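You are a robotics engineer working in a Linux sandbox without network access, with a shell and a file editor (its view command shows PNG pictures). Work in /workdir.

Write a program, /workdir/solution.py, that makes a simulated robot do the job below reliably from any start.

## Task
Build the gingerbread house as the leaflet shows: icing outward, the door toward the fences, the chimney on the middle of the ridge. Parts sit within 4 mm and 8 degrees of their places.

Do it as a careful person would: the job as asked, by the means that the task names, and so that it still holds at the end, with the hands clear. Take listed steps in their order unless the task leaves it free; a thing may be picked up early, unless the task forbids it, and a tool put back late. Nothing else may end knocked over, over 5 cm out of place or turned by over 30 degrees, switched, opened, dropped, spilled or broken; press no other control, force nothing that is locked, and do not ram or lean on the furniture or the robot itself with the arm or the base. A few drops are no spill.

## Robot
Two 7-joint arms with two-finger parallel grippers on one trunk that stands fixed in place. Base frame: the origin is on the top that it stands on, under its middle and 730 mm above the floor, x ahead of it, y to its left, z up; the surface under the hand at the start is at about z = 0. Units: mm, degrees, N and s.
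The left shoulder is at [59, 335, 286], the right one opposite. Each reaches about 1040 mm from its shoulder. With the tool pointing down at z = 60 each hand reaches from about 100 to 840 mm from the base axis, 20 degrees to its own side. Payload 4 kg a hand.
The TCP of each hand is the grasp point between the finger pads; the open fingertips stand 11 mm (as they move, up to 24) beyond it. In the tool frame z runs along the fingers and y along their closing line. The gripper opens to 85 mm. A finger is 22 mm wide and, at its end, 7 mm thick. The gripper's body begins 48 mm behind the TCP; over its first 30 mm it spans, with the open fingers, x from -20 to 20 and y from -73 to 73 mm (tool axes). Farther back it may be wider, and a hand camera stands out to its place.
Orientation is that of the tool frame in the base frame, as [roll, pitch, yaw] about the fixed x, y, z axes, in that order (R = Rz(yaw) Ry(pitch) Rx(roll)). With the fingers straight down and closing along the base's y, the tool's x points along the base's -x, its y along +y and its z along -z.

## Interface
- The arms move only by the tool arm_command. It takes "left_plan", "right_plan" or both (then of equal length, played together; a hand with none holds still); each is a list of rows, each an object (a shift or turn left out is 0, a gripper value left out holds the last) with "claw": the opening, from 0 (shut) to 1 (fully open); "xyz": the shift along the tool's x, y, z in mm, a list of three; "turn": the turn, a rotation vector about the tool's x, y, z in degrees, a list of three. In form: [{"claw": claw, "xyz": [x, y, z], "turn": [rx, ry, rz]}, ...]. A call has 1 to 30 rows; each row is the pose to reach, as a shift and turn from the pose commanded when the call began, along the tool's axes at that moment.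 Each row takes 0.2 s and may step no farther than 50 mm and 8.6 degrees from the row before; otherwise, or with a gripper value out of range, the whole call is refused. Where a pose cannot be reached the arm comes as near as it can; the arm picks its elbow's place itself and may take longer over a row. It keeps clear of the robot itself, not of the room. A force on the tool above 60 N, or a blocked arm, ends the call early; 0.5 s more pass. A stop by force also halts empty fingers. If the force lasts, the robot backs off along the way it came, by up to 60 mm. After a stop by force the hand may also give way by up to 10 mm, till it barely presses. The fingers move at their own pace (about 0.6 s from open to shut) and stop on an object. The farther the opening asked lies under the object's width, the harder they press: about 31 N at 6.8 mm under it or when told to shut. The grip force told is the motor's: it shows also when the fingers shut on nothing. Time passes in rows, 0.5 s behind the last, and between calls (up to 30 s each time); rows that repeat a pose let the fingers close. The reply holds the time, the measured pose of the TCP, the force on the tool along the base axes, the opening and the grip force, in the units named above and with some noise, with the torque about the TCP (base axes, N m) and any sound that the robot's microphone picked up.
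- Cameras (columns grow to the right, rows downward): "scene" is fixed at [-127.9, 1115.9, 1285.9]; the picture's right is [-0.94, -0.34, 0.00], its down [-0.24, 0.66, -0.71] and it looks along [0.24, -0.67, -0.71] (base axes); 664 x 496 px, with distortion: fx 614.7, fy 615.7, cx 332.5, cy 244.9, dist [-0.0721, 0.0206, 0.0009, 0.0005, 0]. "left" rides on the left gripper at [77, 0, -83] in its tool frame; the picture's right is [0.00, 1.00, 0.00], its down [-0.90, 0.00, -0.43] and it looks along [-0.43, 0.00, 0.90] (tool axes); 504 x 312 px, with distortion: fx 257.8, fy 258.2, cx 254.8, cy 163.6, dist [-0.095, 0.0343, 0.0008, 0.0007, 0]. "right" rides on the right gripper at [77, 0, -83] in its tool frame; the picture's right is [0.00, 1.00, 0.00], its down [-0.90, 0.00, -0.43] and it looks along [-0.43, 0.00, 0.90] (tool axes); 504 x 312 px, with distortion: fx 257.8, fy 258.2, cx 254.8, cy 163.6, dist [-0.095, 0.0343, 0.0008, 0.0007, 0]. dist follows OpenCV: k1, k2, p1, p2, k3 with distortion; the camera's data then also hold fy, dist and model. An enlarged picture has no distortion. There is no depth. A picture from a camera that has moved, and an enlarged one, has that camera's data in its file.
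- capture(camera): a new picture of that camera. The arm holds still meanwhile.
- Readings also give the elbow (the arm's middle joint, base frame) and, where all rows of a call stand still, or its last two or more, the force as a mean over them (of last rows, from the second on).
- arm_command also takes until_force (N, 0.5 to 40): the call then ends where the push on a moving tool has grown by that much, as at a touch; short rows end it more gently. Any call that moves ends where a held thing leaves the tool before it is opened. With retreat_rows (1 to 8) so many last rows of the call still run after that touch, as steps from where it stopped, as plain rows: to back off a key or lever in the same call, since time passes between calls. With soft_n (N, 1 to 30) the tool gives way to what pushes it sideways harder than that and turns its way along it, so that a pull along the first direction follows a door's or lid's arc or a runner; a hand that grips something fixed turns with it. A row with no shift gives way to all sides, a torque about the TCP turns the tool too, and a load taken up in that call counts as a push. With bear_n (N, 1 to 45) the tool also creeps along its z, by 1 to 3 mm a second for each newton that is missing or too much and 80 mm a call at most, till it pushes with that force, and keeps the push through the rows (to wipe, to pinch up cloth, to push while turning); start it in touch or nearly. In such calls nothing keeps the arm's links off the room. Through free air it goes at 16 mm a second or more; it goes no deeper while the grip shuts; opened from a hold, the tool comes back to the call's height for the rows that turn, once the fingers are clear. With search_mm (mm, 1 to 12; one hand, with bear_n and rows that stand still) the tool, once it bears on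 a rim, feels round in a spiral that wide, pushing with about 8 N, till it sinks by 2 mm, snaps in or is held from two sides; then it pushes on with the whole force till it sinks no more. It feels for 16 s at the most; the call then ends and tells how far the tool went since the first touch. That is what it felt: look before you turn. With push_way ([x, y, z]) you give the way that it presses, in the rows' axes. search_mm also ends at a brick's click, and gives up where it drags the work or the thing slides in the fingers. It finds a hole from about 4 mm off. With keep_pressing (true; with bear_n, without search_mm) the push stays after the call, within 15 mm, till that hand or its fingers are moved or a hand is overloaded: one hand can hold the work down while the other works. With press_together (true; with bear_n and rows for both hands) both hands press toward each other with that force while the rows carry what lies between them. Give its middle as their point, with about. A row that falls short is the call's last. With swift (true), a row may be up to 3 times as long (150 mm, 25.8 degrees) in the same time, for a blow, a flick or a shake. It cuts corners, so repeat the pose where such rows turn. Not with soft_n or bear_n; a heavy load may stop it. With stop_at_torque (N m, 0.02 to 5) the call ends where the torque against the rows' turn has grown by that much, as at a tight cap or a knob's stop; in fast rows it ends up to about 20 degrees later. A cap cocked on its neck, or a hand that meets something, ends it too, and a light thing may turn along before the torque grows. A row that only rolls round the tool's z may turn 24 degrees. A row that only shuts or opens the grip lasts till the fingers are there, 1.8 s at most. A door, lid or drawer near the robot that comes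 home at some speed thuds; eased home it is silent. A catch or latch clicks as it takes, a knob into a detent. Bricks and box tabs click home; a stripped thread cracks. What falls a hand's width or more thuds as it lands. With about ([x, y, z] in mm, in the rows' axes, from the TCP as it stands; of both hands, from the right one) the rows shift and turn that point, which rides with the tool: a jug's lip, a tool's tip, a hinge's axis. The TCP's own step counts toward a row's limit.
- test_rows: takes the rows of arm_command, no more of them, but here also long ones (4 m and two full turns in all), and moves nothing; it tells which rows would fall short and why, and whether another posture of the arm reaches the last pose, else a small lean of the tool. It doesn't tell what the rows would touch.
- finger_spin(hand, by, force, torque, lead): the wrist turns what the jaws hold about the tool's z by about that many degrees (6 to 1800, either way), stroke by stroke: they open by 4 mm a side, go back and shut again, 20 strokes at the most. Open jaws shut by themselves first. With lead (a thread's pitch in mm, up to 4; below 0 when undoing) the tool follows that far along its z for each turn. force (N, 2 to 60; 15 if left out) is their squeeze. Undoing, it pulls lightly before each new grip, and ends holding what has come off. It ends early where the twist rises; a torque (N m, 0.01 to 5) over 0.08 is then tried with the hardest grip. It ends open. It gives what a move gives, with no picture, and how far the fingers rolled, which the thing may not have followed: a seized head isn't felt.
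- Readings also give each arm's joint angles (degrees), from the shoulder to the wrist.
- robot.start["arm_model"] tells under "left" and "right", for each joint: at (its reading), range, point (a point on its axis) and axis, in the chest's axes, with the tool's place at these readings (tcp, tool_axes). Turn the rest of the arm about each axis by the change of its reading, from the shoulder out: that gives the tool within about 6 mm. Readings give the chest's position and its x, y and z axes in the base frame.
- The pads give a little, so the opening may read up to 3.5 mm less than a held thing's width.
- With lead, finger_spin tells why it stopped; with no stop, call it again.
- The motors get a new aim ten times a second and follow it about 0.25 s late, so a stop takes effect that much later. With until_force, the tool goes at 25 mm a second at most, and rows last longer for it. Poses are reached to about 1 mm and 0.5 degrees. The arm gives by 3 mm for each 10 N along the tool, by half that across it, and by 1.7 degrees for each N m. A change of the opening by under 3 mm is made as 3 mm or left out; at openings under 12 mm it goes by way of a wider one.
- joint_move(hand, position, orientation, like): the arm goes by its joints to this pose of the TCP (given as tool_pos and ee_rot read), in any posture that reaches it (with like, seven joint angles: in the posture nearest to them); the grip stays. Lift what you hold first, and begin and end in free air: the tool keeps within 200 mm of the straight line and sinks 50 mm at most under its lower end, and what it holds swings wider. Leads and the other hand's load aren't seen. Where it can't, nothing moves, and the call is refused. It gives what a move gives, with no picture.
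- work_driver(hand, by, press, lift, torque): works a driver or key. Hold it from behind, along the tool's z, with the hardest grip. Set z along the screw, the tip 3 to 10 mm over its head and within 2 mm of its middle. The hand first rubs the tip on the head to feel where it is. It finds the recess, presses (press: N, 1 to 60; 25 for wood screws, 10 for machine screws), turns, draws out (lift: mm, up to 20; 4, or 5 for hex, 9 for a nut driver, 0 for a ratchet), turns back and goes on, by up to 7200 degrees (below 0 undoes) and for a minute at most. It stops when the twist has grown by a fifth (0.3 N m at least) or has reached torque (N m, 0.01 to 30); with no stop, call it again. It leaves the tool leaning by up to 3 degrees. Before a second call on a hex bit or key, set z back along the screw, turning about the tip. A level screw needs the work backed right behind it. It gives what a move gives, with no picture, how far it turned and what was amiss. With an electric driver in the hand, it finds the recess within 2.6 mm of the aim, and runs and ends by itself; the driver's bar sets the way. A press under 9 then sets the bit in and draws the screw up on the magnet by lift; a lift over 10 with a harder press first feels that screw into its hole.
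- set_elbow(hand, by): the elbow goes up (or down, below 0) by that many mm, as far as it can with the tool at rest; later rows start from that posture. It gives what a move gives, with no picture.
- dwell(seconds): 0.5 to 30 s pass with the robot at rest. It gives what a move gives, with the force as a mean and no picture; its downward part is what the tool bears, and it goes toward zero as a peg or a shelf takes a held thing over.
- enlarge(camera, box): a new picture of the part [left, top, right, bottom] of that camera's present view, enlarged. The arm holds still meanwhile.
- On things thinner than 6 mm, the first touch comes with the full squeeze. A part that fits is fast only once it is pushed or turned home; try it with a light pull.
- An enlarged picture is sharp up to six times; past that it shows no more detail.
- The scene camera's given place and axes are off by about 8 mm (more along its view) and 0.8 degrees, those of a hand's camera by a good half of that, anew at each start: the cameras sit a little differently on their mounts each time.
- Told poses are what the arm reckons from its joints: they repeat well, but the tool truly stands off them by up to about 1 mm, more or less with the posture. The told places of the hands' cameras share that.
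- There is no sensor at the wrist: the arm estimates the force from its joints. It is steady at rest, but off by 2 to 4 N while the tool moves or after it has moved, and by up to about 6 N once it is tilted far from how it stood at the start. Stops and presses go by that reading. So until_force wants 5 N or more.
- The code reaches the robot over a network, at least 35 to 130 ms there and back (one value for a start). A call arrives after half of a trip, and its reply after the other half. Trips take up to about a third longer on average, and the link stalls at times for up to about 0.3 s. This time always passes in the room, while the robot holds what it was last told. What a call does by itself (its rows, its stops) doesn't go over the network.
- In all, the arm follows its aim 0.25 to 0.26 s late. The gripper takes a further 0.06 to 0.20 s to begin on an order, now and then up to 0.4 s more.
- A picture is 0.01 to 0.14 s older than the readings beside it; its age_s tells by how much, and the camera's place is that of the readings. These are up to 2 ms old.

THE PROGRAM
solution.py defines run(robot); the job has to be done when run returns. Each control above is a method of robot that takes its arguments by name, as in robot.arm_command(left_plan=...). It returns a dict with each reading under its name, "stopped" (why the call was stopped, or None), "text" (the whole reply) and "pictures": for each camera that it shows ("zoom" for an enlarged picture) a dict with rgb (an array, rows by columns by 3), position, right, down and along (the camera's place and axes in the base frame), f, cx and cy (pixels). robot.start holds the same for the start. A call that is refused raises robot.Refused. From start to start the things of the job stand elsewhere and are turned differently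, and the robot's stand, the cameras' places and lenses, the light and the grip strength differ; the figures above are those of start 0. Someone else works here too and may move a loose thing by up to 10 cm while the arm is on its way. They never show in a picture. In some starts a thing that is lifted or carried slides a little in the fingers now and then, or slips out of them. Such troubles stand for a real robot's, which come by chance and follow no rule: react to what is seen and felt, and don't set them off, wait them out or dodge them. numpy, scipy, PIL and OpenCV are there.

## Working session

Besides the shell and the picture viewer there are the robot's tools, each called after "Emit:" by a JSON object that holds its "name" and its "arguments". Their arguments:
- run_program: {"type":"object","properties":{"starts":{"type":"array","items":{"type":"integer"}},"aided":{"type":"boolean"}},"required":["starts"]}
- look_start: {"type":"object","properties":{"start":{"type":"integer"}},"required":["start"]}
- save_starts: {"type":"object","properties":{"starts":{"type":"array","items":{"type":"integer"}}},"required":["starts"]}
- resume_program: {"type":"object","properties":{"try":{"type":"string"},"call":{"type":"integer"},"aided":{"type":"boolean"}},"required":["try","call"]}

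Start 0 reads:
t: 0.0
left_tool_pos: [433.3, 152.4, 283.6]
left_ee_rot: [180.0, 0.0, -180.0]
left_ft_force: [0.0, 0.0, 0.0]
left_torque: [0.0, 0.0, 0.0]
left_opening: 85.2
left_grasp_force: 0.1
left_joint angles: [-5.8, 21.1, -43.5, 91.2, 15.0, 73.7, 140.0]
left_elbow: [206.0, 351.9, 680.1]
right_tool_pos: [495.6, -223.6, 273.5]
right_ee_rot: [-180.0, 0.0, 179.9]
right_ft_force: [0.0, 0.0, 0.0]
right_torque: [0.0, 0.0, 0.0]
right_opening: 85.2
right_grasp_force: 0.1
right_joint angles: [-24.0, 34.0, -63.6, 85.6, 30.7, 79.4, 138.6]
right_elbow: [266.9, -432.1, 638.1]
chest position: [-0.0, 0.2, 285.8]
chest axes: [[1.0, -0.0002, 0.0], [0.0002, 1.0, 0.0], [0.0, 0.0, 1.0]]
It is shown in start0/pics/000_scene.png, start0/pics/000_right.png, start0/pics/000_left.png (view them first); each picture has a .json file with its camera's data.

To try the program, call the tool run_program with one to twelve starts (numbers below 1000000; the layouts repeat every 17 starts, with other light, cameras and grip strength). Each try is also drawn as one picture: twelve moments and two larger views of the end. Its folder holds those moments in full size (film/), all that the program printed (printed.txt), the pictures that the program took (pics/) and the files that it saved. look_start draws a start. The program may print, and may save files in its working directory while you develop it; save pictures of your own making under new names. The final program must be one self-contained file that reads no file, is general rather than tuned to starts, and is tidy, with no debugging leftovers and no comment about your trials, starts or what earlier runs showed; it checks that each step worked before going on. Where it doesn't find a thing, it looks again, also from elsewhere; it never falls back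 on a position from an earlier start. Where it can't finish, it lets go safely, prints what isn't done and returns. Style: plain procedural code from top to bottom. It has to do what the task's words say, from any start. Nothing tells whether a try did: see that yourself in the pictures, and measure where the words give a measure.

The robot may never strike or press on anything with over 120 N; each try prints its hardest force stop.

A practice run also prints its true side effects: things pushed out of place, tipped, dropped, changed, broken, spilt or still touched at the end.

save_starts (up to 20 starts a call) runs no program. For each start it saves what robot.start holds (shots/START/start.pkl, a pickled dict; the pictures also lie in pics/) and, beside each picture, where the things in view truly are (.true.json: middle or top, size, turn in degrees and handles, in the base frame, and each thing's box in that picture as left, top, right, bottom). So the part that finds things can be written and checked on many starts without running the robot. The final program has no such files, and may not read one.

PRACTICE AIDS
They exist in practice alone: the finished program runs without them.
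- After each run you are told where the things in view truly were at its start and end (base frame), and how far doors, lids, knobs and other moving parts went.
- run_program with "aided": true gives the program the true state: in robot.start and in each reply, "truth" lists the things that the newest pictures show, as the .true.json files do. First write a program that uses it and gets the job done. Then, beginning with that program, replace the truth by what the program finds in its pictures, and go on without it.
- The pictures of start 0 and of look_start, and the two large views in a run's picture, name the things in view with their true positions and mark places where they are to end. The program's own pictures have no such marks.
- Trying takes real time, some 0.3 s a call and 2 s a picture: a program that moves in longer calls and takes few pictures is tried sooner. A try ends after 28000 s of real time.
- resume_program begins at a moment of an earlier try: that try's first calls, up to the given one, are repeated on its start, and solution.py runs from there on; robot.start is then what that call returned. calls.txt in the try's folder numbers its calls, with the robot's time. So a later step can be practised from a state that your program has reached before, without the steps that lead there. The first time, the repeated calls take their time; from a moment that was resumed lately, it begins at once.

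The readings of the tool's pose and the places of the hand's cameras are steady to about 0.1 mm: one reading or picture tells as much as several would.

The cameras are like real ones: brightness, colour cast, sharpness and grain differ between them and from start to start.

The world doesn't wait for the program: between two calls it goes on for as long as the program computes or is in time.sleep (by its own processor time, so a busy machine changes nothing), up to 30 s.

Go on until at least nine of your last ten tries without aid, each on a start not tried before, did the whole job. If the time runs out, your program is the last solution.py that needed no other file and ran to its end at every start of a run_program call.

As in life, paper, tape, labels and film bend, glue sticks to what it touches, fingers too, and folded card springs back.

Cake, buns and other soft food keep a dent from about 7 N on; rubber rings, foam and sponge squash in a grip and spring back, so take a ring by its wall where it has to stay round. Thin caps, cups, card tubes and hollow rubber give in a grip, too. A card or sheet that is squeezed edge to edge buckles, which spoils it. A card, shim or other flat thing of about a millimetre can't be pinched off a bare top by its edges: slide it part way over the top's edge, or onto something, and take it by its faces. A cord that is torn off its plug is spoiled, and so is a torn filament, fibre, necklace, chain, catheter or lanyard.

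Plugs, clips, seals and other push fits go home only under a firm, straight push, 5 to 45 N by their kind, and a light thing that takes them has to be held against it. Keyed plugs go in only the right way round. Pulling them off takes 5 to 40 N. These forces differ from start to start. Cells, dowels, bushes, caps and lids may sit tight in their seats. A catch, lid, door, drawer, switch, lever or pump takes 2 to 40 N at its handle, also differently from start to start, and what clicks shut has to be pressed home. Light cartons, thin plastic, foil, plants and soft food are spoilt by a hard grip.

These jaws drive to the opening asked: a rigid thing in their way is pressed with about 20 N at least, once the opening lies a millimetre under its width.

```bash
cd /workdir; ls -laR . | head -50; cat start0/pics/*.json; nproc; free -g; python3 -c "import cv2, scipy, numpy; print(cv2.__version__, scipy.__version__, numpy.__version__)"
```

```text
.:
total 16
drwxr-xr-x  4 agent agent 4096 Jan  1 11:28 .
drwxr-xr-x 22 root  root  4096 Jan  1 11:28 ..
drwxr-xr-x  2 agent agent 4096 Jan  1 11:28 pics
drwxr-xr-x  3 agent agent 4096 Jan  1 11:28 start0

./pics:
total 8
drwxr-xr-x 2 agent agent 4096 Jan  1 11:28 .
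drwxr-xr-x 4 agent agent 4096 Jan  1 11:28 ..

./start0:
total 12
drwxr-xr-x 3 agent agent 4096 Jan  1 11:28 .
drwxr-xr-x 4 agent agent 4096 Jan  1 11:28 ..
drwxr-xr-x 2 agent agent 4096 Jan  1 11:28 pics

./start0/pics:
total 928
drwxr-xr-x 2 agent agent   4096 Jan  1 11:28 .
drwxr-xr-x 3 agent agent   4096 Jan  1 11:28 ..
-rw-r--r-- 1 agent agent    270 Jan  1  1970 000_left.json
-rw-r--r-- 1 agent agent 229730 Jan  1  1970 000_left.png
-rw-r--r-- 1 agent agent    271 Jan  1  1970 000_right.json
-rw-r--r-- 1 agent agent 219070 Jan  1  1970 000_right.png
-rw-r--r-- 1 agent agent    277 Jan  1  1970 000_scene.json
-rw-r--r-- 1 agent agent 471214 Jan  1  1970 000_scene.png
{"position": [356.9, 153.1, 366.8], "right": [0.0013, 1.0, 0.0005], "down": [0.9027, -0.0014, 0.4304], "along": [0.4304, -0.0001, -0.9027], "f": 257.8, "cx": 254.8, "cy": 163.6, "fy": 258.2, "dist": [-0.095, 0.0343, 0.0008, 0.0007, 0], "model": "radial", "age_s": 0.052}{"position": [417.9, -222.9, 356.2], "right": [0.0025, 1.0, 0.0001], "down": [0.9025, -0.0023, 0.4308], "along": [0.4308, -0.0009, -0.9025], "f": 257.8, "cx": 254.8, "cy": 163.6, "fy": 258.2, "dist": [-0.095, 0.0343, 0.0008, 0.0007, 0], "model": "radial", "age_s": 0.031}{"position": [-127.9, 1115.9, 1285.9], "right": [-0.9412, -0.3378, 0.0], "down": [-0.2383, 0.6639, -0.7088], "along": [0.2395, -0.6671, -0.7054], "f": 614.7, "cx": 332.5, "cy": 244.9, "fy": 615.7, "dist": [-0.0721, 0.0206, 0.0009, 0.0005, 0], "model": "radial", "age_s": 0.026}2
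               total        used        free      shared  buff/cache   available
Mem:               3           0           3           0           0           3
Swap:              0           0           0
4.12.0 1.16.1 2.3.5
```

View /workdir/start0/pics/000_scene.png

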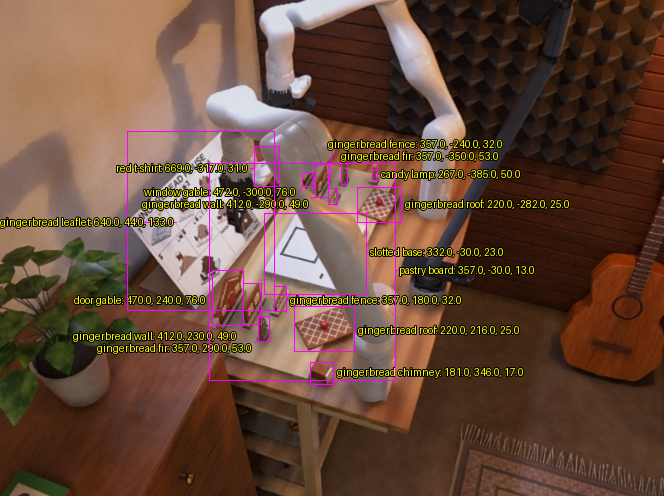

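View /workdir/start0/pics/000_right.png

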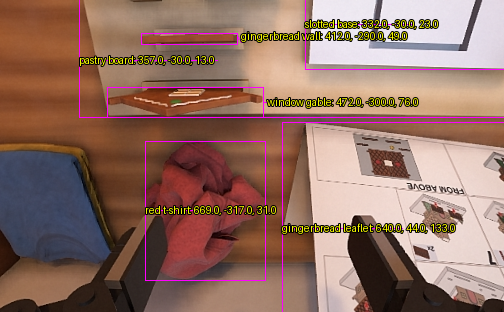

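View /workdir/start0/pics/000_left.png

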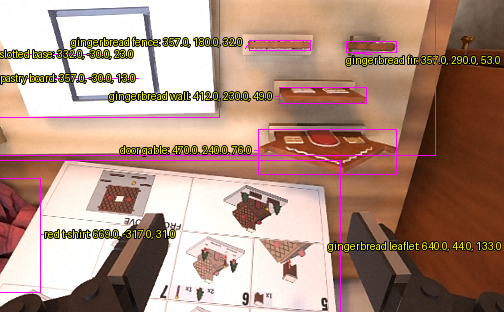

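Emit:
{"name": "save_starts", "arguments": {"starts": [0,1,2,3,4,5,6,7,8,9,10,11,12,13,14,15,16]}}

```text
shots/0: start.pkl, pics/000_scene.true.json, pics/000_right.true.json, pics/000_left.true.json
shots/1: start.pkl, pics/000_scene.true.json, pics/000_right.true.json, pics/000_left.true.json
shots/2: start.pkl, pics/000_scene.true.json, pics/000_right.true.json, pics/000_left.true.json
shots/3: start.pkl, pics/000_scene.true.json, pics/000_right.true.json, pics/000_left.true.json
shots/4: start.pkl, pics/000_scene.true.json, pics/000_right.true.json, pics/000_left.true.json
shots/5: start.pkl, pics/000_scene.true.json, pics/000_right.true.json, pics/000_left.true.json
shots/6: start.pkl, pics/000_scene.true.json, pics/000_right.true.json, pics/000_left.true.json
shots/7: start.pkl, pics/000_scene.true.json, pics/000_right.true.json, pics/000_left.true.json
shots/8: start.pkl, pics/000_scene.true.json, pics/000_right.true.json, pics/000_left.true.json
shots/9: start.pkl, pics/000_scene.true.json, pics/000_right.true.json, pics/000_left.true.json
shots/10: start.pkl, pics/000_scene.true.json, pics/000_right.true.json, pics/000_left.true.json
shots/11: start.pkl, pics/000_scene.true.json, pics/000_right.true.json, pics/000_left.true.json
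shots/12: start.pkl, pics/000_scene.true.json, pics/000_right.true.json, pics/000_left.true.json
shots/13: start.pkl, pics/000_scene.true.json, pics/000_right.true.json, pics/000_left.true.json
shots/14: start.pkl, pics/000_scene.true.json, pics/000_right.true.json, pics/000_left.true.json
shots/15: start.pkl, pics/000_scene.true.json, pics/000_right.true.json, pics/000_left.true.json
shots/16: start.pkl, pics/000_scene.true.json, pics/000_right.true.json, pics/000_left.true.json
```

Emit:
{"name": "look_start", "arguments": {"start": 1}}

```text
t: 0.0
left_tool_pos: [447.7, 104.2, 298.9]
left_ee_rot: [-180.0, 0.0, -180.0]
left_ft_force: [0.0, 0.0, 0.0]
left_torque: [0.0, 0.0, 0.0]
left_opening: 85.2
left_grasp_force: 0.0
left_joint angles: [13.3, 21.9, -24.7, 82.9, 9.2, 77.1, 141.5]
left_elbow: [212.0, 300.0, 677.0]
right_tool_pos: [532.3, -306.4, 255.2]
right_ee_rot: [-180.0, 0.0, 179.9]
right_ft_force: [0.0, 0.0, 0.0]
right_torque: [0.0, 0.0, 0.0]
right_opening: 85.2
right_grasp_force: 0.1
right_joint angles: [-31.6, 37.4, -61.0, 83.1, 32.8, 78.6, 149.2]
right_elbow: [269.0, -469.2, 624.0]
chest position: [0.1, 0.0, 285.8]
chest axes: [[1.0, 0.0, 0.0], [0.0, 1.0, 0.0], [0.0, 0.0, 1.0]]
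pictures: runs/002_start1/pics/000_scene.png, runs/002_start1/pics/000_right.png, runs/002_start1/pics/000_left.png
```

```bash
cd /workdir; cat shots/0/pics/000_scene.true.json; echo; ls shots/0/pics; python3 -c "
import pickle
d=pickle.load(open('shots/0/start.pkl','rb'))
for k,v in d.items():
    if k=='pictures':
        for c,p in v.items(): print(c,{a:(b if a!='rgb' else b.shape) for a,b in p.items()})
    else: print(k,repr(v))
"
```

```text
{"time_s": 0.0, "things": [{"name": "door gable", "centre": [470.0, 240.0, 76.0], "size": [169.0, 10.0, 128.0], "yaw": -90.0, "tilt": 0, "foot_top_z": [12.0, 140.0], "box": [212, 270, 243, 325]}, {"name": "window gable", "centre": [472.0, -300.0, 76.0], "size": [169.0, 7.0, 128.0], "yaw": -90.0, "tilt": 0, "foot_top_z": [12.0, 140.0], "box": [302, 172, 313, 186]}, {"name": "gingerbread wall", "centre": [412.0, 230.0, 49.0], "size": [90.0, 7.0, 73.0], "yaw": -90.0, "tilt": 0, "foot_top_z": [12.0, 85.0], "box": [243, 283, 261, 324]}, {"name": "gingerbread wall", "centre": [412.0, -290.0, 49.0], "size": [90.0, 7.0, 73.0], "yaw": -90.0, "tilt": 0, "foot_top_z": [12.0, 85.0], "box": [315, 164, 328, 197]}, {"name": "gingerbread fir", "centre": [357.0, 290.0, 53.0], "size": [52.0, 7.0, 82.0], "yaw": -90.0, "tilt": 0, "foot_top_z": [12.0, 94.0], "box": [258, 316, 269, 341]}, {"name": "gingerbread fir", "centre": [357.0, -350.0, 53.0], "size": [52.0, 7.0, 82.0], "yaw": -90.0, "tilt": 0, "foot_top_z": [12.0, 94.0], "box": [341, 163, 347, 184]}, {"name": "gingerbread fence", "centre": [357.0, 180.0, 32.0], "size": [70.0, 7.0, 40.0], "yaw": -90.0, "tilt": 0, "foot_top_z": [12.0, 52.0], "box": [274, 286, 286, 311]}, {"name": "gingerbread fence", "centre": [357.0, -240.0, 32.0], "size": [70.0, 7.0, 40.0], "yaw": -90.0, "tilt": 0, "foot_top_z":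 [12.0, 52.0], "box": [328, 188, 337, 204]}, {"name": "gingerbread roof", "centre": [220.0, 216.0, 25.0], "size": [91.0, 130.0, 25.0], "yaw": 135.0, "tilt": 0, "foot_top_z": [12.0, 37.0], "box": [294, 306, 354, 351]}, {"name": "gingerbread roof", "centre": [220.0, -282.0, 25.0], "size": [91.0, 130.0, 25.0], "yaw": -8.0, "tilt": 0, "foot_top_z": [12.0, 37.0], "box": [357, 187, 401, 222]}, {"name": "gingerbread chimney", "centre": [181.0, 346.0, 17.0], "size": [35.0, 29.0, 47.0], "yaw": 172.0, "tilt": 88, "foot_top_z": [-1.0, 35.0], "box": [310, 362, 333, 384]}, {"name": "candy lamp", "centre": [267.0, -385.0, 50.0], "size": [17.0, 17.0, 76.0], "yaw": -90.0, "tilt": 0, "foot_top_z": [12.0, 88.0], "box": [372, 163, 377, 180]}, {"name": "gingerbread leaflet", "centre": [640.0, 44.0, 133.0], "size": [420.0, 193.0, 265.0], "yaw": -97.0, "tilt": 0, "foot_top_z": [0.0, 265.0], "box": [127, 131, 274, 310]}, {"name": "red t-shirt", "centre": [669.0, -317.0, 31.0], "corners": [[772.0, -334.0, 24.0], [644.0, -210.0, 6.0], [548.0, -304.0, 6.0], [628.0, -400.0, 5.0]], "top_z": 103.0, "own_corners": [[646.0, -346.0, 1.0], [654.0, -283.0, 1.0], [645.0, -230.0, 1.0], [707.0, -356.0, 1.0]], "lies_open": 0.2, "neck": [681.0, -295.0, 58.0], "box": [254, 146, 279, 186]}, {"name": "slotted base", "centre": [332.0, -30.0, 23.0], "size": [260.0, 215.0, 22.0], "yaw": -90.0, "tilt": 0, "foot_top_z": [12.0, 34.0], "box": [264, 213, 366, 294]}, {"name": "pastry board", "centre": [357.0, -30.0, 13.0], "size": [800.0, 300.0, 26.0], "yaw": -90.0, "tilt": 0, "foot_top_z": [0.0, 26.0], "box": [209, 163, 395, 380]}]}
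000_left.json
000_left.png
000_left.true.json
000_right.json
000_right.png
000_right.true.json
000_scene.json
000_scene.png
000_scene.true.json
stopped None
text 't: 0.0\nleft_tool_pos: [433.3, 152.4, 283.6]\nleft_ee_rot: [180.0, 0.0, -180.0]\nleft_ft_force: [0.0, 0.0, 0.0]\nleft_torque: [0.0, 0.0, 0.0]\nleft_opening: 85.2\nleft_grasp_force: 0.1\nleft_joint angles: [-5.8, 21.1, -43.5, 91.2, 15.0, 73.7, 140.0]\nleft_elbow: [206.0, 351.9, 680.1]\nright_tool_pos: [495.6, -223.6, 273.5]\nright_ee_rot: [-180.0, 0.0, 179.9]\nright_ft_force: [0.0, 0.0, 0.0]\nright_torque: [0.0, 0.0, 0.0]\nright_opening: 85.2\nright_grasp_force: 0.1\nright_joint angles: [-24.0, 34.0, -63.6, 85.6, 30.7, 79.4, 138.6]\nright_elbow: [266.9, -432.1, 638.1]\nchest position: [-0.0, 0.2, 285.8]\nchest axes: [[1.0, -0.0002, 0.0], [0.0002, 1.0, 0.0], [0.0, 0.0, 1.0]]'
t 0.0
left_tool_pos [433.3, 152.4, 283.6]
left_ee_rot [180.0, 0.0, -180.0]
left_ft_force [0.0, 0.0, 0.0]
left_torque [0.0, 0.0, 0.0]
left_opening 85.2
left_grasp_force 0.1
left_joint angles [-5.8, 21.1, -43.5, 91.2, 15.0, 73.7, 140.0]
left_elbow [206.0, 351.9, 680.1]
right_tool_pos [495.6, -223.6, 273.5]
right_ee_rot [-180.0, 0.0, 179.9]
right_ft_force [0.0, 0.0, 0.0]
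right_torque [0.0, 0.0, 0.0]
right_opening 85.2
right_grasp_force 0.1
right_joint angles [-24.0, 34.0, -63.6, 85.6, 30.7, 79.4, 138.6]
right_elbow [266.9, -432.1, 638.1]
chest position [-0.0, 0.2, 285.8]
chest axes [[1.0, -0.0002, 0.0], [0.0002, 1.0, 0.0], [0.0, 0.0, 1.0]]
scene {'position': array([-127.9, 1115.9, 1285.9]), 'right': array([-0.9412, -0.3378,  0.    ]), 'down': array([-0.2383,  0.6639, -0.7088]), 'along': array([ 0.2395, -0.6671, -0.7054]), 'f': 614.7, 'cx': 332.5, 'cy': 244.9, 'fy': 615.7, 'dist': array([-0.0721,  0.0206,  0.0009,  0.0005,  0.    ]), 'model': 'radial', 'age_s': 0.026, 'rgb': (496, 664, 3)}
right {'position': array([ 417.9, -222.9,  356.2]), 'right': array([2.5e-03, 1.0e+00, 1.0e-04]), 'down': array([ 0.9025, -0.0023,  0.4308]), 'along': array([ 4.308e-01, -9.000e-04, -9.025e-01]), 'f': 257.8, 'cx': 254.8, 'cy': 163.6, 'fy': 258.2, 'dist': array([-0.095 ,  0.0343,  0.0008,  0.0007,  0.    ]), 'model': 'radial', 'age_s': 0.031, 'rgb': (312, 504, 3)}
left {'position': array([356.9, 153.1, 366.8]), 'right': array([1.3e-03, 1.0e+00, 5.0e-04]), 'down': array([ 0.9027, -0.0014,  0.4304]), 'along': array([ 4.304e-01, -1.000e-04, -9.027e-01]), 'f': 257.8, 'cx': 254.8, 'cy': 163.6, 'fy': 258.2, 'dist': array([-0.095 ,  0.0343,  0.0008,  0.0007,  0.    ]), 'model': 'radial', 'age_s': 0.052, 'rgb': (312, 504, 3)}
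arm_model {'left': {'at': [-5.77, 21.15, -43.48, 91.2, 14.98, 73.67, 139.98], 'range': [[-175.0, 175.0], [-126.0, 126.0], [-175.0, 175.0], [2.0, 145.0], [-175.0, 175.0], [-117.0, 117.0], [-175.0, 175.0]], 'point': [[60.0, 330.0, -128.3], [59.5, 335.3, 0.0], [134.3, 349.3, 196.2], [206.2, 351.9, 394.0], [355.8, 218.3, 337.0], [433.5, 152.8, 307.2], [433.4, 152.7, 139.7]], 'axis': [[0.0, 0.0, -1.0], [-0.1006, 0.9949, 0.0], [0.359, 0.0363, 0.9326], [0.5655, 0.7865, -0.2482], [0.7349, -0.6171, -0.2813], [0.643, 0.7658, -0.0002], [-0.0003, -0.0001, -1.0]], 'slides': [False, False, False, False, False, False, False], 'tcp': [433.4, 152.6, -2.3], 'tool_axes': [[-1.0, -0.0001, 0.0003], [-0.0001, 1.0, -0.0001], [-0.0003, -0.0001, -1.0]]}, 'right': {'at': [-24.02, 34.0, -63.63, 85.58, 30.67, 79.44, 138.61], 'range': [[-175.0, 175.0], [-126.0, 126.0], [-175.0, 175.0], [2.0, 145.0], [-175.0, 175.0], [-117.0, 117.0], [-175.0, 175.0]], 'point': [[60.0, -330.0, -128.3], [57.8, -334.9, 0.0], [162.7, -388.6, 174.4], [267.0, -432.0, 352.0], [417.7, -292.2, 316.9], [495.8, -223.4, 297.5], [495.7, -223.3, 130.0]], 'axis': [[0.0, 0.0, 1.0], [0.407, 0.9134, 0.0], [-0.5108, 0.2276, -0.829], [-0.4976, 0.7081, 0.501], [-0.7383, -0.6489, 0.1838], [-0.6602, 0.7511, -0.0005], [0.0, 0.0007, 1.0]], 'slides': [False, False, False, False, False, False, False], 'tcp': [495.7, -223.4, -12.0], 'tool_axes': [[-1.0, 0.0012, 0.0], [0.0012, 1.0, -0.0007], [0.0, -0.0007, -1.0]]}}
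```

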